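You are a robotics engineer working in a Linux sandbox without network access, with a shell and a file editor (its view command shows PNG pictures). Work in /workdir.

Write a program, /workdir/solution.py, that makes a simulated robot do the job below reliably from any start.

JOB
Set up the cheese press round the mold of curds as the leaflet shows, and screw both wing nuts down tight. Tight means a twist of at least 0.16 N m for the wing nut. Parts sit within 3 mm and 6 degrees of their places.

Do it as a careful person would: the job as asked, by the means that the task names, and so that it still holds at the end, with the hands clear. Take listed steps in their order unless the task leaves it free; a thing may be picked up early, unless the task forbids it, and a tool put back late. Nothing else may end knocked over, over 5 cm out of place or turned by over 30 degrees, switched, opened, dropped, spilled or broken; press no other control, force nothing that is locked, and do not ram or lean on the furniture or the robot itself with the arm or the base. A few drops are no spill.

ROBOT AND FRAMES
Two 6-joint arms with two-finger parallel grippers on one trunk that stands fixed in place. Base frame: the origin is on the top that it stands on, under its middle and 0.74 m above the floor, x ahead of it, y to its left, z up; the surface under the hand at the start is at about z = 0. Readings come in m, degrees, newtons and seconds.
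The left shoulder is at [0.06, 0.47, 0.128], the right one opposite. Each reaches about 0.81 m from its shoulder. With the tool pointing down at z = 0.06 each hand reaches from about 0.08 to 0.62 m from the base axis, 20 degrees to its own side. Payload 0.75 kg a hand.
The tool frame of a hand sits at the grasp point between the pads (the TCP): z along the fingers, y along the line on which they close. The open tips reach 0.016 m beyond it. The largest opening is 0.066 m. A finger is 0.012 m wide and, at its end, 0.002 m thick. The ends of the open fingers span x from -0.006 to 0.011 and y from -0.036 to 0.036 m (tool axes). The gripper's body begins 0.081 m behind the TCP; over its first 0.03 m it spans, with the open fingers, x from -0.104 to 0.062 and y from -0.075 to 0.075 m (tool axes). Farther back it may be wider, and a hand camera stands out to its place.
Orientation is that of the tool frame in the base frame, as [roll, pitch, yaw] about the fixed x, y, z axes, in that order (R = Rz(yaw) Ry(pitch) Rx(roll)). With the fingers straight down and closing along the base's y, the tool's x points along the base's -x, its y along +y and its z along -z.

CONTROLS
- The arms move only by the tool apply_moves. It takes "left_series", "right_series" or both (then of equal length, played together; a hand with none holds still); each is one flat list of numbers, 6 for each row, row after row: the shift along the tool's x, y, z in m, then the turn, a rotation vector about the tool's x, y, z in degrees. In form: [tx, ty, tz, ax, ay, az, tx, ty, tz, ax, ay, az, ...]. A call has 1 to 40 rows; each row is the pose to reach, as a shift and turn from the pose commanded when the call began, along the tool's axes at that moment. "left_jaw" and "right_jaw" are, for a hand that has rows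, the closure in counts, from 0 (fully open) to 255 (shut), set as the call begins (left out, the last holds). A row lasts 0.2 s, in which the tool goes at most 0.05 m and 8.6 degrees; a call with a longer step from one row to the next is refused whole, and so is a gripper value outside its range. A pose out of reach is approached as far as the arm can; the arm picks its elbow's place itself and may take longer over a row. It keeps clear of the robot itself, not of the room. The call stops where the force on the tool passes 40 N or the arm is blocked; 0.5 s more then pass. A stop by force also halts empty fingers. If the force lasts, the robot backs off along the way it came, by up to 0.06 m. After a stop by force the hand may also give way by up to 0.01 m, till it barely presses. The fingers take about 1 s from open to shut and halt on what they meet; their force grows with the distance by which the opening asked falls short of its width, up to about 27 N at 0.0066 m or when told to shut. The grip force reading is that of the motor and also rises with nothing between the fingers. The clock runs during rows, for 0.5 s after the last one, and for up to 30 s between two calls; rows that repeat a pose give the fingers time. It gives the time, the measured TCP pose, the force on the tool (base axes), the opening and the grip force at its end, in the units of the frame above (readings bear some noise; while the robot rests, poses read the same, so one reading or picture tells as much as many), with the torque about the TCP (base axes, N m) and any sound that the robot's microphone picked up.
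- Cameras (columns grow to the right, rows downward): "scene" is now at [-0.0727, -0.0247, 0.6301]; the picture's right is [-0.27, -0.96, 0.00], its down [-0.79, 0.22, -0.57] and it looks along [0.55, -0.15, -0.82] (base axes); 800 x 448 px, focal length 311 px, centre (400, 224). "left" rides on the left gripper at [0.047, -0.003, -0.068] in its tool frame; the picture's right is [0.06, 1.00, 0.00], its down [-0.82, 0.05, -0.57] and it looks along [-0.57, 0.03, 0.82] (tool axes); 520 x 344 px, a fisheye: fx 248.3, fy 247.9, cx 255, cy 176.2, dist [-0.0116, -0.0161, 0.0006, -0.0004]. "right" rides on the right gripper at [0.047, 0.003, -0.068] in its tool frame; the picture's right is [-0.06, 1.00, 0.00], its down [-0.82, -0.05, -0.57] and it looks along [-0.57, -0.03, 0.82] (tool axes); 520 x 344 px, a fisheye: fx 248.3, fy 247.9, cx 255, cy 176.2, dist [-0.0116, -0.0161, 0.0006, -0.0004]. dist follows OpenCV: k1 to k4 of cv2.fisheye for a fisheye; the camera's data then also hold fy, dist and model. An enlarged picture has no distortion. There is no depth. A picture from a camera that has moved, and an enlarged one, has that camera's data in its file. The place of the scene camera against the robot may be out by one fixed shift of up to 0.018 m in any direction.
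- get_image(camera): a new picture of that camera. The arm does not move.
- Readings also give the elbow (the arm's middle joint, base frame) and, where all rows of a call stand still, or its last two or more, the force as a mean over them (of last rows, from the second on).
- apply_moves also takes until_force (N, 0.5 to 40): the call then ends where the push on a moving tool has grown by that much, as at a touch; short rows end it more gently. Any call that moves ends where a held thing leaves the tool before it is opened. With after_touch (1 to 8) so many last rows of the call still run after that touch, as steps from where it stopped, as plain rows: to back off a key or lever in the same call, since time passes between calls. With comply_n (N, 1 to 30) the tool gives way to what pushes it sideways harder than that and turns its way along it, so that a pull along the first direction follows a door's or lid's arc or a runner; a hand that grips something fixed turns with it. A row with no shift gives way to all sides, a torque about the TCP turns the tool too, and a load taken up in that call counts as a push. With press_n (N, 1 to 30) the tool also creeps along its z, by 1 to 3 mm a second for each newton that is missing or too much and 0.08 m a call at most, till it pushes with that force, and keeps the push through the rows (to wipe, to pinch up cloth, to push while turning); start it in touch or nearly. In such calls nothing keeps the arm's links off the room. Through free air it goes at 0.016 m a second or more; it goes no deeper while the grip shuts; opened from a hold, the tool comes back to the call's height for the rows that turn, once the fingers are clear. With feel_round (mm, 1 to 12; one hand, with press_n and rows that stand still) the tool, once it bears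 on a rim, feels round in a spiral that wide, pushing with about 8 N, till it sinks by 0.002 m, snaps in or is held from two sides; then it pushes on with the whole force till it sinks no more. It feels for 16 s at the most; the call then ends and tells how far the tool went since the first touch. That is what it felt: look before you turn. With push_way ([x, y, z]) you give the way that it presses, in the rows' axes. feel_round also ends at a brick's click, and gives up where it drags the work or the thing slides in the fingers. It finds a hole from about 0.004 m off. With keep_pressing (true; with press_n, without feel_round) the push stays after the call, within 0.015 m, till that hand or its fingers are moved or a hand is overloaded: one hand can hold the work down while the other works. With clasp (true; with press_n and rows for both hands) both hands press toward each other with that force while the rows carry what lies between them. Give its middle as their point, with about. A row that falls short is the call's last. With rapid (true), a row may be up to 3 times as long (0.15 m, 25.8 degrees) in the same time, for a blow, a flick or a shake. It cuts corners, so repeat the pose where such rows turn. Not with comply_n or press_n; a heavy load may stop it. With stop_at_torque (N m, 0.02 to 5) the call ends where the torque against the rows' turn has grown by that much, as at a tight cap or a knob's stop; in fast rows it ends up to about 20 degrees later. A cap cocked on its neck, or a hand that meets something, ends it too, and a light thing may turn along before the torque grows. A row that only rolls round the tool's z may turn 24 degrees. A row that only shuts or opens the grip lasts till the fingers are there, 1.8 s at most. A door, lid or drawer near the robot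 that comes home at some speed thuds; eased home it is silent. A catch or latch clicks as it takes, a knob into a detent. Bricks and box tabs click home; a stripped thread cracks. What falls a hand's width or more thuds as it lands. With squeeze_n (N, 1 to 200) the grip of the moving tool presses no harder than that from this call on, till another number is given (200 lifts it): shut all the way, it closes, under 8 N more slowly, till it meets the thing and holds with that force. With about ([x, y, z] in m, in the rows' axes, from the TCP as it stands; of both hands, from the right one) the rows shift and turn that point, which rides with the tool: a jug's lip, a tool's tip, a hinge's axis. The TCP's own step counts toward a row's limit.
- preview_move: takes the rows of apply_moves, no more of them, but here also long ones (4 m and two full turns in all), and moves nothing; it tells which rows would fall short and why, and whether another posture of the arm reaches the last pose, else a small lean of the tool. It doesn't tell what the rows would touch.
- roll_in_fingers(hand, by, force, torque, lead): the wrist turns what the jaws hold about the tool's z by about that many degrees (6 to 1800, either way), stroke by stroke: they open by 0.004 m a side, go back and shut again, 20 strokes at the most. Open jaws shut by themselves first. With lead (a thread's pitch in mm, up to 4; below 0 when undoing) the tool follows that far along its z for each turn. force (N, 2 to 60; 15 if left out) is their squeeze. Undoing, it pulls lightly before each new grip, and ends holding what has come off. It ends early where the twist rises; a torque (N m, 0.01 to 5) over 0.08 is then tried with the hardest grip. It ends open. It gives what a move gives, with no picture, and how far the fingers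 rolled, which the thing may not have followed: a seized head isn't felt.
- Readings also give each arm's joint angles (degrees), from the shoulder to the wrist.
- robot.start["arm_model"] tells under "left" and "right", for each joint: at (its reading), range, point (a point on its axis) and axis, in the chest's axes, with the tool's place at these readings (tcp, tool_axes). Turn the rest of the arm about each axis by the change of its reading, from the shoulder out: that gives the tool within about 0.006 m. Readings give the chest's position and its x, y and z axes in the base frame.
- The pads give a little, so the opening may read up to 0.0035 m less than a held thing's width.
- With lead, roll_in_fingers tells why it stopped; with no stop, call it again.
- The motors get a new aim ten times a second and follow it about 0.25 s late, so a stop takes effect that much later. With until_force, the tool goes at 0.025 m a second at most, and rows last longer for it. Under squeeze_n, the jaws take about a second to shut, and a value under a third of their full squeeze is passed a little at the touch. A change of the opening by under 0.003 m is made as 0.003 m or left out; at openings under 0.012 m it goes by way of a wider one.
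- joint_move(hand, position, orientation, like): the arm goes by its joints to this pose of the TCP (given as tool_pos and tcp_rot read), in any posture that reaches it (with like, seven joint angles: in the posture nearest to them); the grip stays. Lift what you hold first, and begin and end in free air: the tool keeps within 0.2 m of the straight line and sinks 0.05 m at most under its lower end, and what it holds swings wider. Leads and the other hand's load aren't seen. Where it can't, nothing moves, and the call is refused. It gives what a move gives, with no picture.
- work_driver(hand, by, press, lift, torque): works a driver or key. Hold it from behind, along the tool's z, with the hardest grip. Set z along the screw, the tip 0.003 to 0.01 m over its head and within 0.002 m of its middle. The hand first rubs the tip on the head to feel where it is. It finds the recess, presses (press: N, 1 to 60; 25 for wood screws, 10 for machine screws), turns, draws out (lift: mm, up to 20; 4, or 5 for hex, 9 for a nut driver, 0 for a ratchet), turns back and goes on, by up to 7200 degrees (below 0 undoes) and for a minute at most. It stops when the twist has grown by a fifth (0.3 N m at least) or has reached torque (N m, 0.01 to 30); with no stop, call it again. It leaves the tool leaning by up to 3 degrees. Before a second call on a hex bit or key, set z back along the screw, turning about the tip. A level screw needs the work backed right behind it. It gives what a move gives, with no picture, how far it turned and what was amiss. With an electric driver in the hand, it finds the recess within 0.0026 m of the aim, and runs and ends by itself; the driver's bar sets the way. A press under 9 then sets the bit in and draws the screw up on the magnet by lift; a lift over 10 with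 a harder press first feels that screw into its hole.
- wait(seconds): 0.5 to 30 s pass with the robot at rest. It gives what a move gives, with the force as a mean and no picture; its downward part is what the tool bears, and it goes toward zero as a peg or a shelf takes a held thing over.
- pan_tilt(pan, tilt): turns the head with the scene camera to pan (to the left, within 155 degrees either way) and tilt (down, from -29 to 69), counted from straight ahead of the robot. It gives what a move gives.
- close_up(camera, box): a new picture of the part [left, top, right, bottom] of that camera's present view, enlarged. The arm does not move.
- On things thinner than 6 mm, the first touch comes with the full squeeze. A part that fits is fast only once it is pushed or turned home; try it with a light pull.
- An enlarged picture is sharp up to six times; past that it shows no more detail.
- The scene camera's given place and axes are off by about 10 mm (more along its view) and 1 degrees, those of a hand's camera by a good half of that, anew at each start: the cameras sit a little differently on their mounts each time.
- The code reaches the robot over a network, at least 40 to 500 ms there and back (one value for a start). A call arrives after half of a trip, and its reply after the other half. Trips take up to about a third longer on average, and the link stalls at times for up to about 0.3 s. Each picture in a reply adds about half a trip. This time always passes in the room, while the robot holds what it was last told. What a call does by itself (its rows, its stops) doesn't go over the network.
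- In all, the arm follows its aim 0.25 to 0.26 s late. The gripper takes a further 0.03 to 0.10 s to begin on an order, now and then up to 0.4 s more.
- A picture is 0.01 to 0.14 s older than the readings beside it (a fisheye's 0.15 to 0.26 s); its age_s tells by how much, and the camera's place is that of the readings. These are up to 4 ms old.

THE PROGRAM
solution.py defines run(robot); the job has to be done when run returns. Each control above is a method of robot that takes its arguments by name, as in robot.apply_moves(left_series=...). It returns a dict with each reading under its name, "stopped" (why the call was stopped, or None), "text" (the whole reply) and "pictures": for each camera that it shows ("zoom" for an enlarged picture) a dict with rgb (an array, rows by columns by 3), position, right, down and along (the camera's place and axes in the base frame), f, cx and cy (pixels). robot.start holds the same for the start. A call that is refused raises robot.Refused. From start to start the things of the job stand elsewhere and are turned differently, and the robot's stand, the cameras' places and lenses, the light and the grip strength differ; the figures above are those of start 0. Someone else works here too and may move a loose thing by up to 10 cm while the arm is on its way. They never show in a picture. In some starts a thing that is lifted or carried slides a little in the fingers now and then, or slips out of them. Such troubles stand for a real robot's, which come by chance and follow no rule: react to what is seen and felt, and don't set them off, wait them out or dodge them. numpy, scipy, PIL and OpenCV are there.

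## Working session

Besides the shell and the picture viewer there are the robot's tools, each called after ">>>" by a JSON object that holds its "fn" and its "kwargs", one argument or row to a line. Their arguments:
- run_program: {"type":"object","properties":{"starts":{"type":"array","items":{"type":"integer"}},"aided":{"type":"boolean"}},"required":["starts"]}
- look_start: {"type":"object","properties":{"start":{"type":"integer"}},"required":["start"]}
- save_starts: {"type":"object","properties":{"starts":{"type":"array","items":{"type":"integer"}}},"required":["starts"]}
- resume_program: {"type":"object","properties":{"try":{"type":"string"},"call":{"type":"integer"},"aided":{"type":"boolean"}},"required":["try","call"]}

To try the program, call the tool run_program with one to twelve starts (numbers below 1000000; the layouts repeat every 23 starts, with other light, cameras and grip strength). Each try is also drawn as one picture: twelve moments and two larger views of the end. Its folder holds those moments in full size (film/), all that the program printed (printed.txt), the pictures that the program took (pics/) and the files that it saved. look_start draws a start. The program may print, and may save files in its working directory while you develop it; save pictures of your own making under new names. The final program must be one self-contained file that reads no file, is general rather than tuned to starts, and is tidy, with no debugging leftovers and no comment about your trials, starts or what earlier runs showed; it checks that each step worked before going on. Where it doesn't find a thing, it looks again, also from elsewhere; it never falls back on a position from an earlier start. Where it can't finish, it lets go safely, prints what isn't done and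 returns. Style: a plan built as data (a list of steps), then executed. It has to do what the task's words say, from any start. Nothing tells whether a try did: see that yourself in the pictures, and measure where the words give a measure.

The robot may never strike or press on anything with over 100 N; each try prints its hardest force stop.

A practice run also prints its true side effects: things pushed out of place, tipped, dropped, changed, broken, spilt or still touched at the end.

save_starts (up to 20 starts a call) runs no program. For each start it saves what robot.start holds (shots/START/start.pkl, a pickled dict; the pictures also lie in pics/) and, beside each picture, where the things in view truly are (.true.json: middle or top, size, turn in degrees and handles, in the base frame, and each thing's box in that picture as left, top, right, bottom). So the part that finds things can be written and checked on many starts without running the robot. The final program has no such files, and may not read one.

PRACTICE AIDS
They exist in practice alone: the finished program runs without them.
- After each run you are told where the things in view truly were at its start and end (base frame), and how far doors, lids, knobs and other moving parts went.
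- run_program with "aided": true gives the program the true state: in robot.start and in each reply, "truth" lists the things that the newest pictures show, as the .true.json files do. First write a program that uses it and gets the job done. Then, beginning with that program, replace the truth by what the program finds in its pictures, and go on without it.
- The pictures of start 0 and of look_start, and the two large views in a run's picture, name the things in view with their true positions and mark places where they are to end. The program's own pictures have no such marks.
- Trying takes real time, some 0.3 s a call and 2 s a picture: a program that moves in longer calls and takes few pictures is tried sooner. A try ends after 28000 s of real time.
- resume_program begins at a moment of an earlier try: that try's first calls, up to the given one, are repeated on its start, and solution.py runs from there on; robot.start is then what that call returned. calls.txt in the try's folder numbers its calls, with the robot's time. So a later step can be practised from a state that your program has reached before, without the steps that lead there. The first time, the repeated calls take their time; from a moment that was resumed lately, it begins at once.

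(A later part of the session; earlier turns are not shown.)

```bash
cd /workdir && cat src/h_bench.py src/f_fit.py
```

```text
# ---------------------------------------------------------------- the bench

class Bench:
    """The robot and what it knows of the table."""

    def __init__(self, robot):
        self.robot = robot
        self.arms = [Arm(robot, 'left'), Arm(robot, 'right')]
        self.chance = np.random.default_rng(0)
        self.overview = self.press = self.leaflet = None
        self.boards, self.mounted = [], {}
        self.loose = {name: [] for name in KINDS}
        self.mistaken, self.failed_grips = [], []

    def things(self, *ignored):
        """The press, the boards and the parts."""
        bodies = [PRESS.at(self.press), *self.boards, *self.mounted.values(), *sum(self.loose.values(), [])]
        return [body for body in bodies if body not in ignored]

    def obstacles(self, *ignored):
        room = [TABLE if self.boards else TABLE.at(shift(z=0.08)), STAND]
        return room if self.press is None else room + [self.leaflet, *self.things(*ignored)]

    def forget(self, body):
        self.loose = {name: [other for other in bodies if other is not body] for name, bodies in self.loose.items()}

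    def level(self, point):
        """The height of the table, a board or the slab under a point."""
        probe = np.array([[*point[:2], BOARD_TOP / 2]])
        if PRESS.at(self.press).distance(probe)[0] < 0:
            return SLAB[2]
        return BOARD_TOP * any(board.distance(probe)[0] < 0 for board in self.boards)

    def travel(self, arm, goal, margin=0.015, allowed=None):
        """Takes an arm to joint angles by a free way; by a narrower one if there is none with the margin."""
        balls, obstacles = hand_balls(arm.gap, arm.load), self.obstacles()
        ways = (route(arm, goal, balls, obstacles, *demands, allowed)
                for demands in ((margin, 2 * MM), (0.7 * margin, 0.4 * MM), (7 * MM, 0.2 * MM)))
        way = next(filter(None, ways), None)
        if not way:
            raise Setback(f'the {arm.side} arm finds no free way')
        for corner in way:
            stopped = follow(arm, corner)
            if stopped:
                raise Setback(f'the {arm.side} arm was stopped: {stopped}')

    def park(self, but=None):
        """Takes the arms out of the way."""
        for arm in self.arms:
            home = shift(0.27, 0.56 * arm.outward, 0.3) @ turn('y', np.pi)
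            if arm is not but and np.linalg.norm(arm.T[:3, 3] - home[:3, 3]) > 0.03:
                self.travel(arm, arm.solve(home), 0.025)

    def look(self, points, screens=()):
        """An enlarged picture from the scene camera of the part of its view that holds the points."""
        whole = self.overview
        box = framed(whole.project(points).reshape(-1, 2), np.zeros(2), whole.size, [130, 73])
        return View(self.robot.close_up(camera='scene', box=box)['pictures']['zoom'], whole.T, whole.white, screens)

    # ------------------------------------------------------------ the press

    def find_press(self):
        """Finds the press and the leaflet, sets the scene camera right and returns the pattern of the slab."""
        self.robot.pan_tilt(pan=0, tilt=55)
        picture = self.robot.get_image(camera='scene')['pictures']['scene']
        self.overview = View(picture, camera_pose(picture))
        press = PRESS.at(find_slab(self.overview))
        view = self.look(surroundings(press, 0.02))
        press = fitted(press, [view], [30, 30, 15, 1.5, 1.5, 5], (12, 8, 5, 3, 2, 1, 1), pivot=press.T)
        if edge_support(press, [view]) < 0.25:
            raise Setback('the press is not seen')
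        self.press = shift(*press.T[:2, 3]) @ turn('z', heading(press.T))
        view.T = self.overview.T = self.press @ inverse(press.T) @ view.T
        self.leaflet = find_leaflet(self.overview, self.press)
        top = slab_top(view, self.press)
        self.overview.white = np.median(top, (0, 1))
        return top.mean(-1)

    def calibrate(self):
        """Finds the errors of both arms and their cameras from pictures of the press."""
        for arm in self.arms:
            rise_by(arm, 0.28 - arm.T[2, 3], 20 * MM)
        self.park()
        marble = self.find_press()
        for arm in self.arms:
            sights, whites = [], []
            for q in telling_poses(arm, self.press, self.obstacles(), 10):
                self.travel(arm, q, 0.03)
                view = arm.look(carry(self.press, corners((-0.1, 0.1), (-0.14, 0.14), [SLAB[2]])))
                try:
                    view.T, weights = camera_by_press(view, self.press, marble)
                except Setback:
                    continue
                sights.append((arm.q, view.T, weights))
                whites.append(np.median(slab_top(view, self.press), (0, 1)))
                unexplained = adjust_arm(arm, self.press, sights)
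            self.park()
            if len(sights) < 6 or unexplained > 3:
                raise Setback(f'the {arm.side} arm could not be calibrated')
            arm.white = np.median(whites, 0)

    def follow_press(self):
        """Finds the press anew and, if it has been shifted, takes along what is mounted on it."""
        view = self.look(surroundings(PRESS.at(self.press), 0.1))

        def refitted(T):
            moved = [body.at(T @ inverse(self.press) @ body.T) for body in self.mounted.values()]
            press = fitted(PRESS.at(T), [view], [8, 8, 0.01, 0.01, 0.01, 3], (6, 4, 2, 1, 1), moved, T)
            return edge_support(press, [view], moved), press.T

        T = max(map(refitted, (self.press, find_slab(view))), key=lambda pair: pair[0])[1]
        if np.abs(carry(T, np.diag(SLAB / 2)) - carry(self.press, np.diag(SLAB / 2))).max() > 1.5 * MM:
            self.mounted = {name: body.at(T @ inverse(self.press) @ body.T) for name, body in self.mounted.items()}
            self.press = T

    # ------------------------------------------------------------ the loose parts

    def find_boards(self, views):
        boards, yaws = [], list(turn('z', np.arange(-44, 45, 2) * DEG))
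        for side, view in zip((1, -1), views):
            found = search(BOARD, yaws, view, np.array([0.34, 0.3 * side, BOARD_TOP / 2]), 0.15, 'blue')
            board = fitted(max(found, key=lambda pair: pair[0])[1], [view], [5, 5, 0.01, 0.01, 0.01, 2], (5, 3, 2, 1))
            boards += [board] + [PEGS.at(board.T)] * (side < 0)
        self.boards = boards

    def doubt(self, body):
        """How much less likely a find is because a closer look has already failed there."""
        return 0.2 * sum(other.solids is body.solids and np.linalg.norm(other.centre - body.centre) < 0.02
                         for other in self.mistaken)

    def dropped(self, body, view):
        """A body slid along its line of sight till it rests on what is under it."""
        height = body.centre[2] - body.skin(0.01)[:, 2].min()
        for level in (SLAB[2], BOARD_TOP, 0.0):
            centre = view.on_level(view.project(body.centre), level + height)
            if self.level(centre) == level:
                break
        return body.at(shift(*centre - body.centre) @ body.T)

    def scan(self, kind, views):
        """The places where pictures may be showing a kind of part, likeliest first."""
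        taken = [STAND, self.leaflet, *self.things(*self.boards)]
        found, steps = [], np.arange(-0.056, 0.057, 4 * MM)
        for view, x, y in itertools.product(views, np.arange(0.11, 0.7, 0.11), np.arange(-0.605, 0.61, 0.11)):
            middle = np.array([x, y, BOARD_TOP / 2 + kind.shape.middle[2]])
            places = middle + np.array(corners(steps, steps, [0]))
            tint = tinted(view.from_above(shift(*middle), steps, steps), view.white, kind.tint)
            places = places[(blurred(tint, 1).ravel() > 0.45) & view.shows(places, 10) & view.shows(middle)]
            if len(places) and not hidden(places, view.eye, [*taken[3:], *view.screens], 2 * MM).all():
                matches = search(kind.shape, kind.usual, view, middle, 0.06, kind.tint)
                found += [(merit, self.dropped(body, view), view) for merit, body in matches if merit > 0.35]
        for merit, body, view in sorted(found, key=lambda find: self.doubt(find[1]) - find[0]):
            if (min(other.distance(body.centre[None])[0] for other in taken) > 0.9 * body.half.min()
                    and not hidden(body.centre[None], view.eye, view.screens, 2 * MM)[0]):
                taken.append(fitted(body, [view], [3, 3, 0.5, 3, 3, 5], (3, 2, 1)))
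                yield taken[-1]

    def find_loose(self, names, views):
        """Finds the parts of some kinds that are not mounted, but for those that were left on top of the press."""
        for name in names:
            self.loose[name] = [body for body in self.loose[name] if body.T[2, 3] > SLAB[2] + 0.02]
        for name in names:
            kind = KINDS[name]
            missing = kind.count - sum(body.solids is kind.shape.solids for body in self.things())
            self.loose[name] += itertools.islice(self.scan(kind, views), max(missing, 0))

    def survey(self):
        """Finds the press, the boards and the loose parts with the scene camera."""
        self.park()
        self.follow_press()
        views = [self.look(np.array(corners((0.05, 0.72), (0, 0.65 * side), (0, 0.05)))) for side in (1, -1)]
        self.find_boards(views)
        self.find_loose(KINDS, views)

    def sweep(self, name):
        """Looks for a kind of part with the hands' cameras."""
        views = []
        for arm in self.arms:
            self.park(but=arm)
            for x, y in ((0.23, 0.3), (0.45, 0.42), (0.43, 0.13), (0.2, 0.07)):
                aim = np.array([x, y * arm.outward, BOARD_TOP])
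                q = viewpoints(arm, aim, 0.3, self.obstacles(), 0.04, self.chance)
                if len(q):
                    self.travel(arm, q[unit((arm.forward(q) @ arm.mount)[:, :3, 3] - aim)[:, 2].argmax()], 0.03)
                    views.append(arm.look(aim + corners((-0.17, 0.17), (-0.17, 0.17), [0])))
        self.find_loose([name], views)

    def views_of(self, arm, body):
        """Two pictures of a body from the hand's camera, taken from different sides."""
        size, others = np.linalg.norm(body.half), self.things(body)
        q = viewpoints(arm, body.centre, 0.15 + size, self.obstacles(), 0.025, self.chance)[:150]
        if len(q) < 5:
            return []
        eyes = (arm.forward(q) @ arm.mount)[:, :3, 3]
        points = body.skin(size / 2)
        points = points[np.linspace(0, len(points) - 1, 16).astype(int)]
        screened = hidden(np.tile(points, (len(q), 1)), np.repeat(eyes, len(points), 0), others, -MM)
        rays = unit(eyes - body.centre)
        merit = rays[:, 2] - 2 * screened.reshape(len(q), -1).mean(1)
        views = []
        for _ in range(2):
            best = (merit - 0.15 * np.linalg.norm((q - arm.q) * JOINT_COST, axis=1)).argmax()
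            self.travel(arm, q[best], 0.02)
            views.append(arm.look(surroundings(body, 0.02)))
            merit += 2 * np.minimum(np.linalg.norm(rays - rays[best], axis=1), 0.75)
        return views

    def inspect(self, guess):
        """A part as measured with the camera of the nearer hand, or None if it is not there."""
        arm = min(self.arms, key=lambda arm: np.linalg.norm((arm.shoulder[:3, 3] + arm.T[:3, 3] / 4
                                                             - 1.25 * guess.centre)[:2]))
        self.park(but=arm)
        views = self.views_of(arm, guess)
        support, body = recognised(kind_of(guess), views, guess, self.things(guess)) if views else (0, None)
        return upright(body) if support > 0.55 else None

    def locate(self, name, goal):
        """Measures the first loose part of a kind. If it is not there, looks again, from elsewhere and at its goal."""
        def sweep():
            self.sweep(name)

        def at_goal():
            self.loose[name].insert(0, KINDS[name].shape.at(goal))

        for look_again in (self.survey, at_goal, sweep, self.survey, sweep, None):
            if self.loose[name]:
                guess = self.loose[name][0]
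                body = self.inspect(guess)
                if body:
                    self.loose[name][0] = body
                    return body
                self.forget(guess)
                self.mistaken.append(guess)
            if look_again:
                look_again()
        raise Setback(f'the {name} is not found')


# ---------------------------------------------------------------- fitting shapes to pictures

def settle(T, spread, gather, reaches):
    """Moves a pose till its points lie on what is seen of them; returns it with its information matrix.

    The pose is known beforehand to within spread, along and about its own axes. gather(T, reach)
    lists what is seen within reach as (view, points, pixels, normals, weights).
    """
    basis = np.kron(np.eye(2), T[:3, :3])
    origin, prior = T, basis @ np.diag(1 / np.square(spread)) @ basis.T
    for reach in reaches:
        sightings = [(view, carry(inverse(T), points), *rest) for view, points, *rest in gather(T, reach)]
        for softness in (0.8, 0.5, 0.3, 0.3):
            information, pull = prior.copy(), prior @ difference(T, origin)
            for view, points, pixels, normals, weights in sightings:
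                points = carry(T, points)
                seen = view.project(points)
                misses = ((seen - pixels) * normals).sum(-1)
                slopes = np.stack([((view.project(points + 1e-5 * way) - seen) * normals).sum(-1) / 1e-5
                                   for way in np.eye(3)], -1)
                slopes = np.concatenate([slopes, np.cross(points - T[:3, 3], slopes)], -1)
                scale = view.scale(T[:3, 3])
                weights = weights / (1 + (misses / max(softness * reach * scale, 0.8)) ** 2) ** 2
                weights = weights / (1 + (scale * max(0.3 * MM, 0.3 * reach)) ** 2)
                information += slopes.T @ (slopes * weights[:, None])
                pull += slopes.T @ (misses * weights)
            T = nudged(T, -np.linalg.solve(information, pull))
    return T, information


def edge_sightings(body, view, reach, others=()):
    """The edges that a picture shows within reach of a body's outline."""
    scale = view.scale(body.centre)
    others = [other for other in (*others, *view.screens) if other.solids is not body.solids]
    points, tangents = body.outline(view.eye, max(4 / scale, np.linalg.norm(body.half) / 25), others)
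    shown = view.shows(points, 4)
    if not shown.any():
        return []
    pixels, normals, contrast = view.edges(points[shown], tangents[shown], max(reach * scale, 1.5))
    return [(view, points[shown], pixels, normals, np.clip(contrast / 0.06 - 0.2, 0, 1))]


def fitted(body, views, spread, reaches, others=(), pivot=None):
    """The body, moved till its outline lies on the edges in the pictures.

    The spread (mm and degrees) holds for the pivot, a pose that moves with the body. Reaches are in mm.
    """
    pivot = shift(*body.centre) if pivot is None else pivot
    fixed = inverse(pivot) @ body.T

    def gather(T, reach):
        return [sighting for view in views for sighting in edge_sightings(body.at(T @ fixed), view, reach, others)]
    return body.at(settle(pivot, spread * UNITS, gather, millimetres(*reaches))[0] @ fixed)


def edge_support(body, views, others=()):
    """The share of a body's outline that some pictures bear out."""
    total = 0.0
    for view in views:
        for _, points, pixels, _, weights in edge_sightings(body, view, 1.2 * MM, others):
            misses = np.linalg.norm(view.project(points) - pixels, axis=1)
            borne = weights * np.exp(-(misses / (1 + 0.5 * MM * view.scale(body.centre))) ** 2)
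            total += borne.sum() / max(len(borne), 25)
    return total / len(views)


def best_fit(body, views, spread, others, pivot):
    """The fit that some pictures bear out best, tried from several sides of a guess, as (support, body)."""
    def fit(step):
        start = body.at(pivot @ nudged(np.eye(4), 1.4 * step * UNITS) @ inverse(pivot) @ body.T)
        found = fitted(start, views, spread, (3, 2, 1, 1), others, pivot)
        return edge_support(found, views, others) - 0.05 * step.any(), found

    steps = [np.zeros(6), *np.diag(spread), *-np.diag(spread)]
    return max((fit(step) for step in steps), key=lambda pair: pair[0])
```

```bash
cd /workdir && cat src/c_shape.py src/c_things.py src/c_zkinds.py
```

```text
# ---------------------------------------------------------------- shapes

def outside(a, b):
    """The signed distance from a solid, given those from two square-meeting bounds of it."""
    return np.hypot(np.maximum(a, 0), np.maximum(b, 0)) + np.minimum(np.maximum(a, b), 0)


def line(a, b, spacing):
    """Points along a line, and their tangents."""
    a, b = np.asarray(a, float), np.asarray(b, float)
    count = max(1, int(np.linalg.norm(b - a) / spacing))
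    return a + (b - a) * (np.arange(count)[:, None] + 0.5) / count, np.tile(unit(b - a), (count, 1))


def joined(pieces):
    return tuple(np.concatenate(column) for column in zip(*pieces))


class Tube:
    """An upright cylinder, with a bore if inner is not zero."""

    def __init__(self, inner, outer, bottom, top, at=(0, 0)):
        self.inner, self.outer, self.bottom, self.top = inner, outer, bottom, top
        self.at = np.array([*at, 0.0])

    def distance(self, points):
        radius = np.hypot(points[..., 0] - self.at[0], points[..., 1] - self.at[1])
        sideways = np.maximum(radius - self.outer, self.inner - radius if self.inner else -np.inf)
        return outside(sideways, np.maximum(self.bottom - points[..., 2], points[..., 2] - self.top))

    def circle(self, radius, z, spacing):
        angles = np.linspace(0, 2 * np.pi, max(12, int(2 * np.pi * radius / spacing)), endpoint=False)
        spokes = np.stack([np.cos(angles), np.sin(angles), 0 * angles], -1)
        return self.at + radius * spokes + z * UP, np.cross(UP, spokes)

    def outline(self, eye, spacing):
        pieces = [self.circle(radius, z, spacing)
                  for radius in (self.inner, self.outer) if radius for z in (self.bottom, self.top)]
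        toward = (eye - self.at) * [1, 1, 0]
        cosine = self.outer / max(np.linalg.norm(toward), 1e-9)
        for side in (-1, 1) if cosine < 1 else ():
            spoke = cosine * unit(toward) + side * np.sqrt(1 - cosine ** 2) * np.cross(UP, unit(toward))
            foot = self.at + self.outer * spoke
            pieces.append(line(foot + self.bottom * UP, foot + self.top * UP, spacing))
        return joined(pieces)

    def skin(self, spacing):
        levels = np.linspace(self.bottom, self.top, 2 + int((self.top - self.bottom) / spacing))
        return np.concatenate([self.circle(self.outer, z, spacing)[0] for z in levels])


class Hull:
    """The convex solid round some corners, grown by a radius that rounds its edges."""

    def __init__(self, corners, rounding=0.0):
        hull = ConvexHull(corners)
        self.rounding, self.planes = rounding, np.unique(hull.equations.round(7), axis=0)
        self.edges = [(hull.points[np.delete(hull.simplices[i], k)], hull.equations[[i, j], :3])
                      for i, others in enumerate(hull.neighbors) for k, j in enumerate(others)
                      if i < j and hull.equations[i, :3] @ hull.equations[j, :3] < 0.98]

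    def distance(self, points):
        heights = points @ self.planes[:, :3].T + self.planes[:, 3]
        if self.rounding:
            return np.linalg.norm(np.maximum(heights, 0), axis=-1) + np.minimum(heights.max(-1), 0) - self.rounding
        return heights.max(-1)

    def outline(self, eye, spacing):
        pieces = []
        for ends, normals in self.edges:
            fronts = normals @ (eye - ends[0]) > 0
            if fronts[0] != fronts[1] or (fronts[0] and not self.rounding):
                aside = unit(np.cross(ends[1] - ends[0], eye - ends[0]))
                pieces.append(line(*(ends + self.rounding * aside * np.sign(aside @ normals.sum(0))), spacing))
        return joined(pieces)

    def skin(self, spacing):
        grown = [ends + self.rounding * normals.sum(0) for ends, normals in self.edges]
        return np.concatenate([line(*ends, spacing)[0] for ends in grown] + [np.unique(np.vstack(grown), axis=0)])


def corners(xs, ys, zs):
    return list(itertools.product(xs, ys, zs))


def block(length, width, bottom, top, rounding=0.0):
    xs, ys = np.outer([length / 2 - rounding, width / 2 - rounding], [-1, 1])
    return Hull(corners(xs, ys, (bottom + rounding, top - rounding)), rounding)


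class Body:
    """Solids at a pose. Marks are solids that add edges but no bulk, such as holes."""

    def __init__(self, solids, marks=()):
        self.solids, self.marks, self.T = solids, marks, np.eye(4)
        self.rims = [solid.skin(0.01) for solid in solids]
        skin = np.concatenate(self.rims)
        self.middle, self.half = (skin.max(0) + skin.min(0)) / 2, np.ptp(skin, axis=0) / 2

    def at(self, T):
        moved = copy.copy(self)
        moved.T = T
        return moved

    @property
    def centre(self):
        return carry(self.T, self.middle)

    @property
    def leads(self):
        """The points that have to hit their marks when the body is put in its place."""
        return carry(self.T, [mark.at for mark in self.marks] or [np.zeros(3)])

    def distance(self, points, exact_within=0.05):
        local = (points - self.T[:3, 3]) @ self.T[:3, :3]
        distance = (np.abs(local - self.middle) - self.half).max(-1)
        near = distance < exact_within
        if near.any():
            distance[near] = np.min([solid.distance(local[near]) for solid in self.solids], 0)
        return distance

    def skin(self, spacing):
        return carry(self.T, np.concatenate([solid.skin(spacing) for solid in self.solids]))

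    def outline(self, eye, spacing, others=()):
        """Points and tangents of the edges that can be seen from the eye."""
        local_eye = carry(inverse(self.T), eye)
        points, tangents = joined([s.outline(local_eye, spacing) for s in (*self.solids, *self.marks)])
        points, tangents = carry(self.T, points), tangents @ self.T[:3, :3].T
        seen = ~hidden(points, eye, [self], -0.15 * MM)
        seen[seen] = ~hidden(points[seen], eye, others, 0.0)
        return points[seen], tangents[seen]


def hidden(points, eye, bodies, margin):
    """Which of the points have one of the bodies between themselves and the eye."""
    rays, length = unit(eye - points), np.linalg.norm(eye - points, axis=-1)
    gone, blocked = np.full(len(points), 0.4 * MM), np.zeros(len(points), bool)
    active = np.arange(len(points) if len(bodies) else 0)
    for step in range(40):
        if not len(active):
            break
        ahead = points[active] + rays[active] * gone[active, None]
        room = np.min([body.distance(ahead, 5 * MM) for body in bodies], 0)
        blocked[active] = room < margin
        gone[active] += np.maximum(room, 0.6 * MM + 0.03 * MM * step)
        active = active[~blocked[active] & (gone[active] < length[active])]
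    return blocked


def surroundings(body, margin):
    """The corners of a box round a body."""
    return carry(body.T, body.middle + np.array(corners(*[(-1, 1)] * 3)) * (body.half + margin))


# ---------------------------------------------------------------- the press, the room and the gripper

SLAB = np.array([0.16, 0.25, 0.033])
ROD_SIDE, ROD_TOP = 0.1, 0.191
PRESS = Body([block(SLAB[0], SLAB[1], 0.003, SLAB[2], 0.003)]
             + [Tube(0, radius, bottom, top, (0, y)) for y in (-ROD_SIDE, ROD_SIDE)
                for radius, bottom, top in ((0.0039, SLAB[2], ROD_TOP - 2 * MM), (0.003, ROD_TOP - 2 * MM, ROD_TOP))])
LEAFLET = Body([Hull(corners((0, 0.193), (-0.21, 0.21), [0]) + corners([0.153], (-0.21, 0.21), [0.265]))])
BOARD_TOP = 0.01
BOARD = Body([block(0.33, 0.28, 0, BOARD_TOP, 0.002)])
PEGS = Body([Tube(0, 0.004, BOARD_TOP, 0.018, (-0.115, y)) for y in (0.03, 0.09)])
TABLE = Body([block(3, 3, -0.1, 0)])
STAND = Body([Tube(0, 0.045, 0, 0.7)] + [Tube(0, radius, 0, top, (0.06, y)) for y in (-0.47, 0.47)
                                         for radius, top in ((0.095, 0.02), (0.07, 0.08))])
FOOT_ZONE = Body([block(0.22, 0.195, -0.25, -0.02, 0.063)])

OPENING, TIP = 0.066, 0.016
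FINGER = np.array(corners((-0.006, 0.007), (0, 0.002), [TIP]) + corners((-0.021, 0.023), [0.025], [-0.033])
                  + corners((-0.028, 0.03), (0.002, 0.026), (-0.048, -0.062)))
PALM = np.array([[x, y, -0.1, 0.022] for x in (-0.012, 0.016) for y in np.linspace(-0.056, 0.056, 5)]
                + [[0.05, 0, -0.078, 0.02], [-0.088, 0, -0.113, 0.029], [-0.055, 0, -0.125, 0.03],
                   [0, 0, -0.145, 0.045], [0, 0, -0.2, 0.05]])
HAND = Body([Hull(corners((-0.11, 0.07), (-0.075, 0.075), (-0.2, -0.06)))])


def floors(bodies):
    """The table, and the boards among some bodies."""
    return [TABLE, *(body for body in bodies if body.solids is BOARD.solids)]


def fingers(gap):
    """The two fingers in the tool's frame."""
    return Body([Hull((FINGER + [0, gap / 2, 0]) * [1, side, 1]) for side in (-1, 1)])


# ---------------------------------------------------------------- the parts, each with its origin under its middle

def millimetres(*sizes):
    return np.array(sizes) * MM


WING = millimetres((7.5, 2.4), (20, 8.4), (21, 10.5), (20.7, 19.5), (19.2, 22.2), (16, 22.8), (13.4, 21.2), (7.8, 12.2))
PAN = Body([Tube(*millimetres(*ring))
            for ring in ((66.8, 69.8, 0, 21.7), (0, 68, 0, 3.5), (50.8, 53, 3, 6.3), (53, 54.5, 3, 10))])
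MOLD = Body([Tube(*millimetres(47.5, 50, 1, 85)), Tube(*millimetres(0, 47.5, 0, 50))])
FOLLOWER = Body([Tube(*millimetres(0, 46, 1.5, 10)), Tube(*millimetres(0, 12.5, 10, 31.5))])
PUSHER = Body([Tube(*millimetres(13.5, 20.85, 0.6, 23)), Tube(*millimetres(0, 20.85, 23, 49.2))])
BAR = Body([block(*millimetres(239.6, 35.55, 0.3, 19.7))],
           [Tube(*millimetres(0, 5, 20, 20), (x, 0)) for x in (-ROD_SIDE, ROD_SIDE)])
COLLAR = Body([Tube(*millimetres(4.6, 10.95, 0.8, 13.2))])
NUT = Body([Tube(*millimetres(4.8, 8.9, 0.6, 12.4))]
           + [Hull([(side * x, y, z) for x, z in WING for y in millimetres(-1.8, 1.8)]) for side in (-1, 1)])


def turns(tilts, yaw_step, spins=(0,), yaw_range=360):
    """Turns of a part: spun about its axis, tilted, then turned about the upright; in degrees."""
    return [turn('z', yaw * DEG) @ turn('x', tilted * DEG) @ turn('z', spin * DEG)
            for tilted in tilts for yaw in range(0, yaw_range, yaw_step) for spin in spins]


def pinches(place, width, depths, leans, slacks=(14,)):
    """Grips about a pose on a part, closing along its y and leaning about it; in mm and degrees.

    The depth is how far the finger tips reach beyond that pose, the slack how much wider they open.
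    """
    return [Grip(place @ turn('y', np.pi + lean * DEG) @ shift(z=depth * MM - TIP), width * MM,
                 (width + slack) * MM, (depths[0] - depth) / 10 + (slacks[0] - slack) / 10)
            for depth in depths for lean in leans for slack in slacks]


def wall_pinches(radius, top, width, depth):
    return [grip for side in (-1, 1)
            for grip in pinches(shift(*millimetres(0, side * radius, top - depth + 7)), width, [7], range(-20, 21, 5))]


def end_pinches(length, depths, leans, slacks):
    """Grips on the two end faces of a round part."""
    return [grip for side in (-1, 1) for grip in pinches(
        shift(z=length / 2 * MM) @ turn('x', side * np.pi / 2), length, depths, leans, slacks)]


def scoops():
    """Grips on the wings of a nut that lie flat on something: the finger tips go right down to it."""
    grips = []
    for side, lean in itertools.product((-90, 90), np.arange(-37.5, 38, 7.5)):
        depth = (1.1 - 6.5 * abs(np.sin(lean * DEG))) / np.cos(lean * DEG)
        grips += pinches(WING_TIPS, 42, [depth], [side + lean], (14, 8))
    return [grip._replace(sink=2 * MM) for grip in grips]


def makeshifts(body):
    """Grips from all sides across the middle of a small part as it lies. It may turn as the fingers close."""
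    skin, grips = body.skin(2 * MM) - body.centre, []
    for T, lean in itertools.product(turns([0], 15), range(-50, 51, 10)):
        x, y, z = (skin @ T[:3, :3]).T / MM
        depth = min((-z.min() - 2 - 6.5 * abs(np.sin(lean * DEG))) / np.cos(lean * DEG), 8)
        width = np.ptp(y[np.abs(x) < 8])
        slack = 2 * np.abs(y).max() + 7 - width
        grips += pinches(inverse(body.T) @ shift(*body.centre) @ T, width, [depth, depth - 3], [lean], [slack])
    return [grip for grip in grips if grip.opening < OPENING]


def dearer(grips, cost):
    return [grip._replace(cost=grip.cost + cost) for grip in grips]


# A kind of part has: its shape and number, its tint, the turns in which it usually or seldom lies, the
# turns that leave it alike, how far it may shift in the fingers, grips to mount it and to turn it over,
# and the tilts from which it settles upright when it is let go.
Kind = collections.namedtuple('Kind', 'shape count tint usual odd symmetries play grips turning settling',
                              defaults=([], [0]))
# A grip has: the tool's pose on the part, the part's width there, the fingers' opening beforehand, its cost,
# how far the finger tips may press on what is under the part, and how far above its rest the part is let go.
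Grip = collections.namedtuple('Grip', 'T width opening cost sink hover', defaults=(0.0, 0.0))
UPRIGHT, ROUND, TWO_WAYS = [np.eye(4)], turns([0], 10), turns([0], 180)
SOME_LEAN, ANY_LEAN = np.arange(-30, 31, 7.5), np.arange(-180, 180, 7.5)
ALONG_X = turn('z', np.pi / 2)
WING_TIPS = shift(z=15 * MM) @ ALONG_X
ONE_WING = [grip._replace(hover=3.5 * MM) for side in (-1, 1) for grip in pinches(
    shift(side * 16.3 * MM, 0, 14.8 * MM) @ turn('y', side * 58 * DEG) @ ALONG_X, 15.8, [7, 5, 3],
    [face + lean for face in (-90, 90) for lean in range(-40, 41, 10)], (9, 5))]
PLAY = (3, 0.7, 3, 3, 8, 3)
KINDS = {
    'pan': Kind(PAN, 1, 'plain', UPRIGHT, turns([7], 45), ROUND, (1.5, 0.4, 2, 0.4, 0.6, 3),
                wall_pinches(68.3, 22, 3, 15)),
    'mold': Kind(MOLD, 1, 'plain', UPRIGHT, turns([8], 45), ROUND, PLAY, wall_pinches(48.75, 85, 3, 24)),
    'follower': Kind(FOLLOWER, 1, 'yellow', UPRIGHT, turns([10], 45), ROUND, PLAY,
                     pinches(shift(z=23 * MM), 25, [8], SOME_LEAN)),
    'pusher': Kind(PUSHER, 1, 'wood', UPRIGHT + turns([90], 10), [turn('x', np.pi), *turns([20], 45)], ROUND, PLAY,
                   pinches(shift(z=32 * MM), 42, [12], SOME_LEAN, (16, 10)),
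                   pinches(shift(z=28 * MM) @ ALONG_X, 42, [10, 6], ANY_LEAN, (16, 10))
                   + dearer(end_pinches(50, [0, -8], [0], (12, 7)), 3), [0, 10]),
    'bar': Kind(BAR, 1, 'brown', turns([0], 4, yaw_range=180), [], TWO_WAYS, PLAY,
                pinches(shift(z=10 * MM), 36, [6, 4], range(-25, 26, 5), (16, 10))),
    'collar': Kind(COLLAR, 2, 'black', UPRIGHT + turns([45], 30) + turns([90], 30, yaw_range=180), turns([25, 65], 30),
                   ROUND + [shift(z=14 * MM) @ T for T in turns([180], 10)], PLAY,
                   pinches(shift(z=7 * MM), 22, [5, 3, 1], SOME_LEAN, (14, 8)),
                   pinches(shift(z=7 * MM) @ ALONG_X, 22, [5, 3, 1], ANY_LEAN, (14, 8))
                   + dearer(end_pinches(14, [4, 0, -3], [0], (10, 6)), 3), [0, 15, 30]),
    'nut': Kind(NUT, 2, 'yellow', turns([0], 20, yaw_range=180) + turns([90, 135], 20),
                turns([25, 65, 115, 160], 20) + turns([90], 20, (-20, 20)), TWO_WAYS, (3, 1, 3, 9, 9, 9),
                pinches(shift(z=10 * MM), 18, [6, 4], [0], (14, 8)),
                pinches(WING_TIPS, 42, [7, 5, 3], ANY_LEAN, (14, 8))
                + end_pinches(13, [6, 3, 0, -2, -4], range(-40, 41, 10), (10, 6)) + dearer(ONE_WING, 1)
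                + dearer(pinches(shift(z=9 * MM), 18, [4, 1], range(-60, 61, 10), (12, 6)), 2) + dearer(scoops(), 4),
                [0, 15, -15, 30, -30]),
}


def name_of(body):
    return next(name for name, kind in KINDS.items() if kind.shape.solids is body.solids)


def kind_of(body):
    return KINDS[name_of(body)]


def upright(body):
    """The body in that of its like poses which has its top most nearly up."""
    return body.at(max((body.T @ T for T in kind_of(body).symmetries), key=lambda T: round(T[2, 2], 6)))


def squared(body, level):
    """The body stood exactly upright on a level."""
    return body.at(shift(*body.T[:2, 3], level) @ turn('z', heading(body.T)))
```

```bash
cd /workdir && cat src/f_search.py src/k_plan.py; cat dev/t73.py
```

```text
# ---------------------------------------------------------------- searching pictures for shapes

def above(value, width):
    return 0.5 + 0.5 * np.tanh(value / width)


def tinted(rgb, white, tint):
    """How well each pixel has a tint, as a number from 0 to 1."""
    r, g, b = np.moveaxis(np.log((rgb + 8) / (white + 8)), -1, 0)
    red, yellow = r - g, g - b
    return {
        'blue': lambda: above(-0.1 - red, 0.04),
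        'yellow': lambda: above(yellow - 0.65, 0.15),
        'brown': lambda: above(red - 0.6 * yellow - 0.13, 0.05) * above(0.8 - yellow, 0.1),
        'wood': lambda: above(yellow - 1.25 * red - 0.1, 0.06) * above(0.7 - yellow, 0.1) * above(red - 0.02, 0.04),
        'black': lambda: above(-1.0 - g, 0.25) * above(0.3 - yellow, 0.1),
        'plain': lambda: above(0.13 - red, 0.04) * above(red + 0.12, 0.04),
    }[tint]().astype(np.float32)


def edge_field(rgb):
    """Two pictures that hold the strength and twice the direction of the edges."""
    scaled = np.log(rgb + 25)
    down, right = np.gradient(blurred(scaled, 0.6), axis=(0, 1))
    field = np.stack([(down ** 2 - right ** 2).sum(-1), 2 * (down * right).sum(-1)], -1)
    return blurred(field / (np.linalg.norm(field, axis=-1, keepdims=True) + 0.06 ** 2), 0.7)


def stencil(body, view, cell, half):
    """What edge_field and a tint would show of a body on the level of its centre, half cells round it."""
    def flat(points):
        return (view.on_level(view.project(points), body.centre[2]) - body.centre)[:, :2] / cell + half

    points, tangents = body.outline(view.eye, 1.5 * cell)
    along = unit(flat(points + 0.1 * MM * tangents) - flat(points))
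    edges = np.zeros((2 * half + 1, 2 * half + 1, 2))
    np.add.at(edges, tuple(np.clip(np.round(flat(points)), 0, 2 * half).astype(int).T),
              np.stack([along[:, 1] ** 2 - along[:, 0] ** 2, -2 * along[:, 0] * along[:, 1]], -1))
    inside = np.zeros(edges.shape[:2], np.uint8)
    for rim in body.rims:
        cv2.fillConvexPoly(inside, cv2.convexHull(np.round(flat(carry(body.T, rim))[:, ::-1]).astype(np.int32)), 1)
    around = cv2.dilate(inside, np.ones((7, 7))) - inside
    return np.dstack([edges / len(points), 0.5 * (inside / inside.sum() - around / around.sum())]).astype(np.float32)


def search(shape, turns, view, middle, radius, tint):
    """For each turn of a shape, the two places near a point where the picture shows it best, as (merit, body)."""
    size = np.linalg.norm(shape.half)
    cell = np.clip(size / 24, 0.9 * MM, 2.6 * MM)
    half = int(1.3 * size / cell) + 4
    steps = np.arange(-2 * (half + int(radius / cell)), 2 * (half + int(radius / cell)) + 1) * cell / 2
    rgb = blurred(view.from_above(shift(*middle), steps, steps), 0.8)[::2, ::2]
    features = np.dstack([edge_field(rgb), tinted(rgb, view.white, tint)]).astype(np.float32)
    found = []
    for T in turns:
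        body = shape.at(shift(*middle) @ T @ shift(*-shape.middle))
        match = cv2.matchTemplate(features, stencil(body, view, cell, half), cv2.TM_CCORR)
        for _ in range(2):
            row, column = np.unravel_index(match.argmax(), match.shape)
            offset = (np.array([row, column]) - len(match) // 2) * cell
            found.append((match[row, column], body.at(shift(*offset) @ body.T)))
            cv2.circle(match, (int(column), int(row)), int(size / cell), 0, -1)
    return found


def crossing(eyes, points):
    """The point that is nearest to the lines from the eyes through the points."""
    rays = unit(np.array(points) - eyes)
    aside = np.eye(3) - rays[:, :, None] * rays[:, None]
    return np.linalg.solve(aside.sum(0), np.einsum('nij,nj->i', aside, eyes))


def recognised(kind, views, guess, others):
    """The part as pictures from several sides show it near a guess, and how well they bear it out."""
    def judged(body):
        body = fitted(body, views, [4, 4, 4, 12, 12, 12], (3, 2, 1.5, 1, 1), others)
        skin = body.skin(5 * MM)
        sunk = -min(other.distance(skin).min() for other in (TABLE, *others)
                    if other.solids in (TABLE.solids, BOARD.solids, PRESS.solids))
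        afloat = min(other.distance(skin).min() for other in (TABLE, *others))
        return edge_support(body, views, others) - max(sunk - 2.5 * MM, afloat - 5 * MM, 0) / 0.01, body

    radius = np.clip(0.85 * np.linalg.norm(guess.half), 0.02, 0.033)
    finds = zip(*(search(kind.shape, kind.usual + kind.odd, view, guess.centre, radius, kind.tint)[::2]
                  for view in views))
    starts = [guess]
    for find in sorted(finds, key=lambda find: -sum(merit for merit, _ in find))[:8]:
        centres = [body.centre for _, body in find]
        body = find[0][1]
        starts.append(body.at(shift(*crossing([view.eye for view in views], centres) - body.centre) @ body.T))
    body = max(map(judged, starts), key=lambda pair: pair[0])[1]
    return judged(best_fit(body, views, np.full(6, 3.5), others, shift(*body.centre))[1])


# ---------------------------------------------------------------- mounting a part

SPOTS = [(0.14, 0.0)] + [(x, y * side) for side in (-1, 1) for x, y in (
    (0.14, 0.04), (0.14, 0.08), (0.15, 0.13), (0.27, 0.27), (0.38, 0.3), (0.3, 0.37), (0.37, 0.41))]


def seat(bench, step):
    """The place where a step's part is to rest. The stack is kept to the press's axis as far as its play allows."""
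    base = bench.mounted[step.base] if step.base else BOARD.at(bench.press)
    threaded = step.kind == 'nut'
    level = ROD_TOP if threaded else base.T[2, 3] + step.rest
    middle = (base.T + 2 * bench.press) / 3 if step.rod is None else bench.press @ shift(y=step.rod * ROD_SIDE)
    mouth = base.T[2, 3] + step.mouth if step.rod is None else ROD_TOP
    highest = max(base.skin(0.02)[:, 2].max(), mouth)
    poses = shift(*middle[:2, 3], level) @ turn('z', heading(bench.press) + np.pi / 2) @ np.array(
        TWO_WAYS if step.kind == 'bar' else ROUND)
    if threaded:
        wrist = bench.arms[step.rod < 0].solve(poses @ KINDS['nut'].grips[0].T)[:, 5]
        poses = poses[np.abs(wrist + 90 * DEG) < 45 * DEG]
    return Place(poses, highest - level + 0.015, mouth - level, step.give, threaded)


def seated(body, place, step):
    """Whether an upright body rests in the place of a step, which may have rocked up or down by its sway."""
    misses = np.array([body.at(T).leads for T in place.poses]) - body.leads
    return (tilt(body.T) < 4.5 * DEG + step.sway / ROD_SIDE
            and np.abs(misses[0, :, 2].mean()) < place.give + step.sway + 2.5 * MM
            and np.linalg.norm(misses[..., :2], axis=-1).max(-1).min() < (1.5 if step.rod is None else 2.2) * MM)


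def serves(arm, T):
    """Whether an arm reaches a pose from straight above."""
    return np.isfinite(strain(arm, T @ np.array(turns([180], 90)), STANDOFF).min())


def rests(bench, body, attitudes, spots):
    """Poses in which a part may be laid down at those of some spots that are level and free."""
    others = [STAND, *(thing for thing in bench.things(body) if thing.solids is not BOARD.solids)]
    size, poses = np.linalg.norm(body.half), []
    laid = [T @ shift(*-body.middle) for T in attitudes]
    laid = [shift(z=-body.at(T).skin(2 * MM)[:, 2].min()) @ T for T in laid]
    for spot in np.array(spots):
        levels = {bench.level(spot + (size + 8 * MM) * T[:2, 0]) for T in turns([0], 45)}
        middle = np.array([*spot, max(levels)])
        if len(levels) == 1 and min(other.distance(middle[None], 0.2)[0] for other in others) > size + 0.01:
            poses += [shift(*middle) @ T for T in laid]
    return np.array(poses).reshape(-1, 4, 4)


def toward_arm(bench, poses):
    """Those of some lying poses whose top points to the shoulder of an arm that reaches them."""
    chosen = np.zeros(len(poses), bool)
    for arm in bench.arms:
        ways = (arm.shoulder - poses)[:, :2, 3]
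        chosen |= ((unit(ways) * poses[:, :2, 2]).sum(1) > np.cos(25 * DEG)) & (np.linalg.norm(ways, axis=1) < 0.5)
    return poses[chosen]


def next_move(bench, body, place):
    """The move that brings a part to its place, or else stands it up near that, lays it better or shifts it."""
    kind, grips = kind_of(body), kind_of(body).turning or kind_of(body).grips
    arms = [arm for arm in bench.arms if serves(arm, shift(z=0.01) @ place.poses[0])] or bench.arms
    handy = [spot for spot in SPOTS if any(serves(arm, shift(*spot)) for arm in arms)]
    move = best_move(bench, kind.grips, body, place)
    move = move or best_move(bench, grips, body, Place(rests(bench, body, turns(kind.settling, 15), handy)))
    if kind.turning and (not move or (move.place is not place and move.cost > 6)):
        grips = grips + dearer(makeshifts(body), 5)
        lying = toward_arm(bench, rests(bench, body, turns([90, -90], 15), SPOTS))
        move = best_move(bench, grips, body, Place(lying)) or move
    move = move or best_move(bench, grips, body, Place(rests(bench, body, ROUND @ pose(body.T[:3, :3]), SPOTS)))
    if not move:
        raise Setback('no grip is free')
    return move


def mount(bench, step):
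    """Puts a part in its place, and makes sure that it rests there."""
    for _ in range(8):
        body = bench.locate(step.kind, seat(bench, step).poses[0])
        place = seat(bench, step)
        if seated(body, place, step):
            bench.mounted[step.name] = squared(body, body.T[2, 3] if place.give else place.poses[0, 2, 3])
            bench.forget(body)
            return
        move = next_move(bench, body, place)
        bench.failed_grips.append(move.body.T @ move.grip.T)
        take(bench, move, body)
        insert(bench, move.arm)
        let_go(bench, move.arm)
        bench.failed_grips.pop()
    raise Setback('the part does not stay in its place')


# ---------------------------------------------------------------- screwing the nuts down

PITCH = 1.25 * MM
HUB = KINDS['nut'].grips[0]._replace(opening=56 * MM)
LAST_ROLL = 170 * DEG
# The twist (N m) that the wrist has to read: the 0.16 asked, with ample room for the friction of its joint.
TIGHT = 0.4


def over_hub(arm, nut):
    """The tool pose on a nut's hub, across its wings, from which the wrist has half a turn to go."""
    tools = nut.T @ np.array(TWO_WAYS) @ HUB.T
    return tools[np.abs(arm.solve(tools)[:, 5] + 80 * DEG).argmin()]


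def find_nut(bench, arm, name):
    """Measures where a nut on its rod stands under the open hand, and how it is turned."""
    nut, others = bench.mounted[name], bench.things(bench.mounted[name])
    views, spread = [arm.look(surroundings(nut, 0.015))], np.array([1.5, 1.5, 0.5, 0.2, 0.2, 10])
    starts = [fitted(nut.at(nut.T @ T), views, spread, (3, 2, 1), others, nut.T) for T in turns([0], 12, yaw_range=180)]
    start = max(starts, key=lambda body: edge_support(body, views, others))
    support, seen = best_fit(start, views, spread, others, start.T)
    if support < 0.4:
        raise Setback(f'the {name} is not seen on its rod')
    bench.mounted[name] = squared(seen, nut.T[2, 3])
    return over_hub(arm, bench.mounted[name])


def reach_nut(bench, arm, name):
    """Brings the open hand down round a nut on its rod."""
    bench.park(but=arm)
    arm.set_gap(HUB.opening)
    bench.travel(arm, arm.solve(shift(z=STANDOFF) @ over_hub(arm, bench.mounted[name])))
    tool = find_nut(bench, arm, name)
    arm.roll(arm.solve(tool)[5] - arm.q[5])
    align(arm, shift(z=STANDOFF) @ tool, FINGER_TIPS, 2 * MM)
    slide(arm, tool)


def half_turn(bench, arm, name, step):
    """Takes a nut by its hub and gives it half a turn, in steps. Returns the twist at which it halted, if it did."""
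    back = arm.solve(over_hub(arm, bench.mounted[name]))[5] - arm.q[5]
    if abs(back) > 10 * DEG:
        arm.roll(back)
    align(arm, find_nut(bench, arm, name), FINGER_TIPS, 1.0 * MM)
    arm.set_gap(0)
    if abs(arm.gap - HUB.width + 1.5 * MM) > 3 * MM:
        raise Setback(f'the fingers missed the {name}')
    nut, before, twist = bench.mounted[name], arm.q[5], 0.0
    if arm.roll(min(np.pi, LAST_ROLL - before), step, stop_at_torque=0.18):
        last = min(arm.q[5] + 45 * DEG, LAST_ROLL)
        while twist < TIGHT and arm.q[5] < last and not arm.roll(2.5 * DEG):
            twist = arm.twist
    turned = arm.q[5] - before
    bench.mounted[name] = nut.at(nut.T @ shift(z=-PITCH * turned / (2 * np.pi)) @ turn('z', -turned))
    arm.send(arm.q[None], free=False)
    arm.set_gap(HUB.opening)
    return twist


def screw(bench, step):
    """Turns a nut down till it is a gap above its collar or, with no gap, till it is tight on it."""
    arm, collar = bench.arms[step.rod < 0], bench.mounted[step.collar]

    def gap():
        return bench.mounted[step.nut].T[2, 3] - collar.T[2, 3] - 2 * collar.middle[2]

    reach_nut(bench, arm, step.nut)
    for _ in range(30):
        twist = half_turn(bench, arm, step.nut, 22 * DEG if gap() > 1.5 * MM else 8 * DEG)
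        if twist > TIGHT or gap() < (step.gap or -3 * MM):
            break
    slide(arm, shift(z=STANDOFF) @ arm.T)
    if not step.gap:
        find_nut(bench, arm, step.nut)
        nut = bench.inspect(bench.mounted[step.nut])
        if nut and tilt(nut.T) < 10 * DEG:
            bench.mounted[step.nut] = squared(nut, nut.T[2, 3])
        if twist < TIGHT or abs(gap()) > 3.5 * MM:
            raise Setback(f'the {step.nut} is not tight on its collar')
        print(f'The {step.nut} bore a twist of {twist:.2f} N m.')


# ---------------------------------------------------------------- the job

Mount = collections.namedtuple('Mount', 'name kind base rest mouth rod give sway', defaults=(None, None, 0.0, 0.0))
Screw = collections.namedtuple('Screw', 'name nut collar rod gap')
Look = collections.namedtuple('Look', 'name method')
ACTIONS = {Look: lambda bench, step: step.method(bench), Mount: mount, Screw: screw}
PLAN = [
    Look('calibrating the arms', Bench.calibrate),
    Look('finding the parts', Bench.survey),
    Mount('drip pan', 'pan', None, SLAB[2], SLAB[2] + 14 * MM),
    Mount('mold', 'mold', 'drip pan', 4 * MM, 10 * MM),
    Mount('follower', 'follower', 'mold', 52 * MM, 85 * MM, give=10 * MM),
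    Mount('pusher', 'pusher', 'follower', 10 * MM, 32 * MM, give=8 * MM),
    Mount('cross bar', 'bar', 'pusher', 50 * MM, rod=0, give=2 * MM),
    Mount('right collar', 'collar', 'cross bar', 20 * MM, rod=-1, sway=8 * MM),
    Mount('left collar', 'collar', 'cross bar', 20 * MM, rod=1, sway=8 * MM),
    Mount('right wing nut', 'nut', 'right collar', None, rod=-1, give=5 * MM),
    Mount('left wing nut', 'nut', 'left collar', None, rod=1, give=5 * MM),
    Screw('running the left wing nut down', 'left wing nut', 'left collar', 1, 1.2 * MM),
    Screw('tightening the right wing nut', 'right wing nut', 'right collar', -1, None),
    Screw('tightening the left wing nut', 'left wing nut', 'left collar', 1, None),
]
TRIES = 12


def clear_hands(bench):
    """Sets down what the hands hold and raises them well above everything."""
    for arm in bench.arms:
        if arm.load:
            put_back(bench, arm)
        elif arm.grips:
            arm.set_gap(arm.gap + 14 * MM)
        with contextlib.suppress(Setback):
            rise_by(arm, 0.26 - arm.T[2, 3])


def recover(bench):
    """Frees the hands after a setback and looks at everything anew."""
    clear_hands(bench)
    if bench.boards:
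        bench.survey()


def finish(bench):
    clear_hands(bench)
    bench.park()


def persist(bench, name, action):
    """Tries an action again and again till it works. Returns whether it did."""
    for attempt in range(TRIES):
        try:
            if attempt:
                recover(bench)
            action()
            return True
        except (Setback, ValueError, bench.robot.Refused) as setback:
            print(f'Setback with {name}: {setback}')
    return False


def run(robot):
    bench, steps = Bench(robot), list(PLAN)
    while steps and persist(bench, steps[0].name, lambda: ACTIONS[type(steps[0])](bench, steps[0])):
        steps.pop(0)
    persist(bench, 'clearing the hands', lambda: finish(bench))
    print('Not done: ' + ', '.join(step.name for step in steps) if steps else 'The press is set up and tight.')
from data import *
import glob,collections
HOLES=Body(BAR.marks)
S=collections.defaultdict(list)
for f in sorted(glob.glob('/workdir/runs/03[4-9]_*/views.pkl')):
    for r in pickle.load(open(f,'rb')):
        if r['body'][0]!='bar': continue
        body=unpk(r['body']); views=[unview(v) for v in r['views']]; others=[unpk(o) for o in r['others']]
        body=body.at(r['result']) if 'result' in r else fitted(body,views,[2,2,1,3,3,3],(3,2,1),others)
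        s=edge_support(body,views,others)
        if s<.5: continue
        tag=r['tag']+('_on' if r['tag']=='seen' and body.centre[2]>.1 else '')
        row=[s,*[edge_support(HOLES.at(body.T),[v],others) for v in (views*2)[:2]]]
        for d in (8,35):
            b=fitted(body.at(body.T@shift(d*MM)),views,[2,2,1,3,3,3],(3,2,1),others)
            row+=[edge_support(b,views,others),max(edge_support(HOLES.at(b.T),[v],others) for v in views)]
        S[tag].append((row,f.split('/')[3],r['call']))
for k,v in S.items():
    A=np.array([x[0] for x in v]); best=A[:,1:3].max(1)
    print(k,len(A),'true holes (best view) pcts',np.percentile(best,[0,2,10,50]).round(2),'| shifted 8: all',np.percentile(A[:,3],[50,100]).round(2),'holes',np.percentile(A[:,4],[50,90,100]).round(2),'| 35: all',np.percentile(A[:,5],[50,100]).round(2),'holes',np.percentile(A[:,6],[50,90,100]).round(2))
    for i in np.argsort(best)[:4]: print('    ',v[i][1:],A[i].round(2))
```

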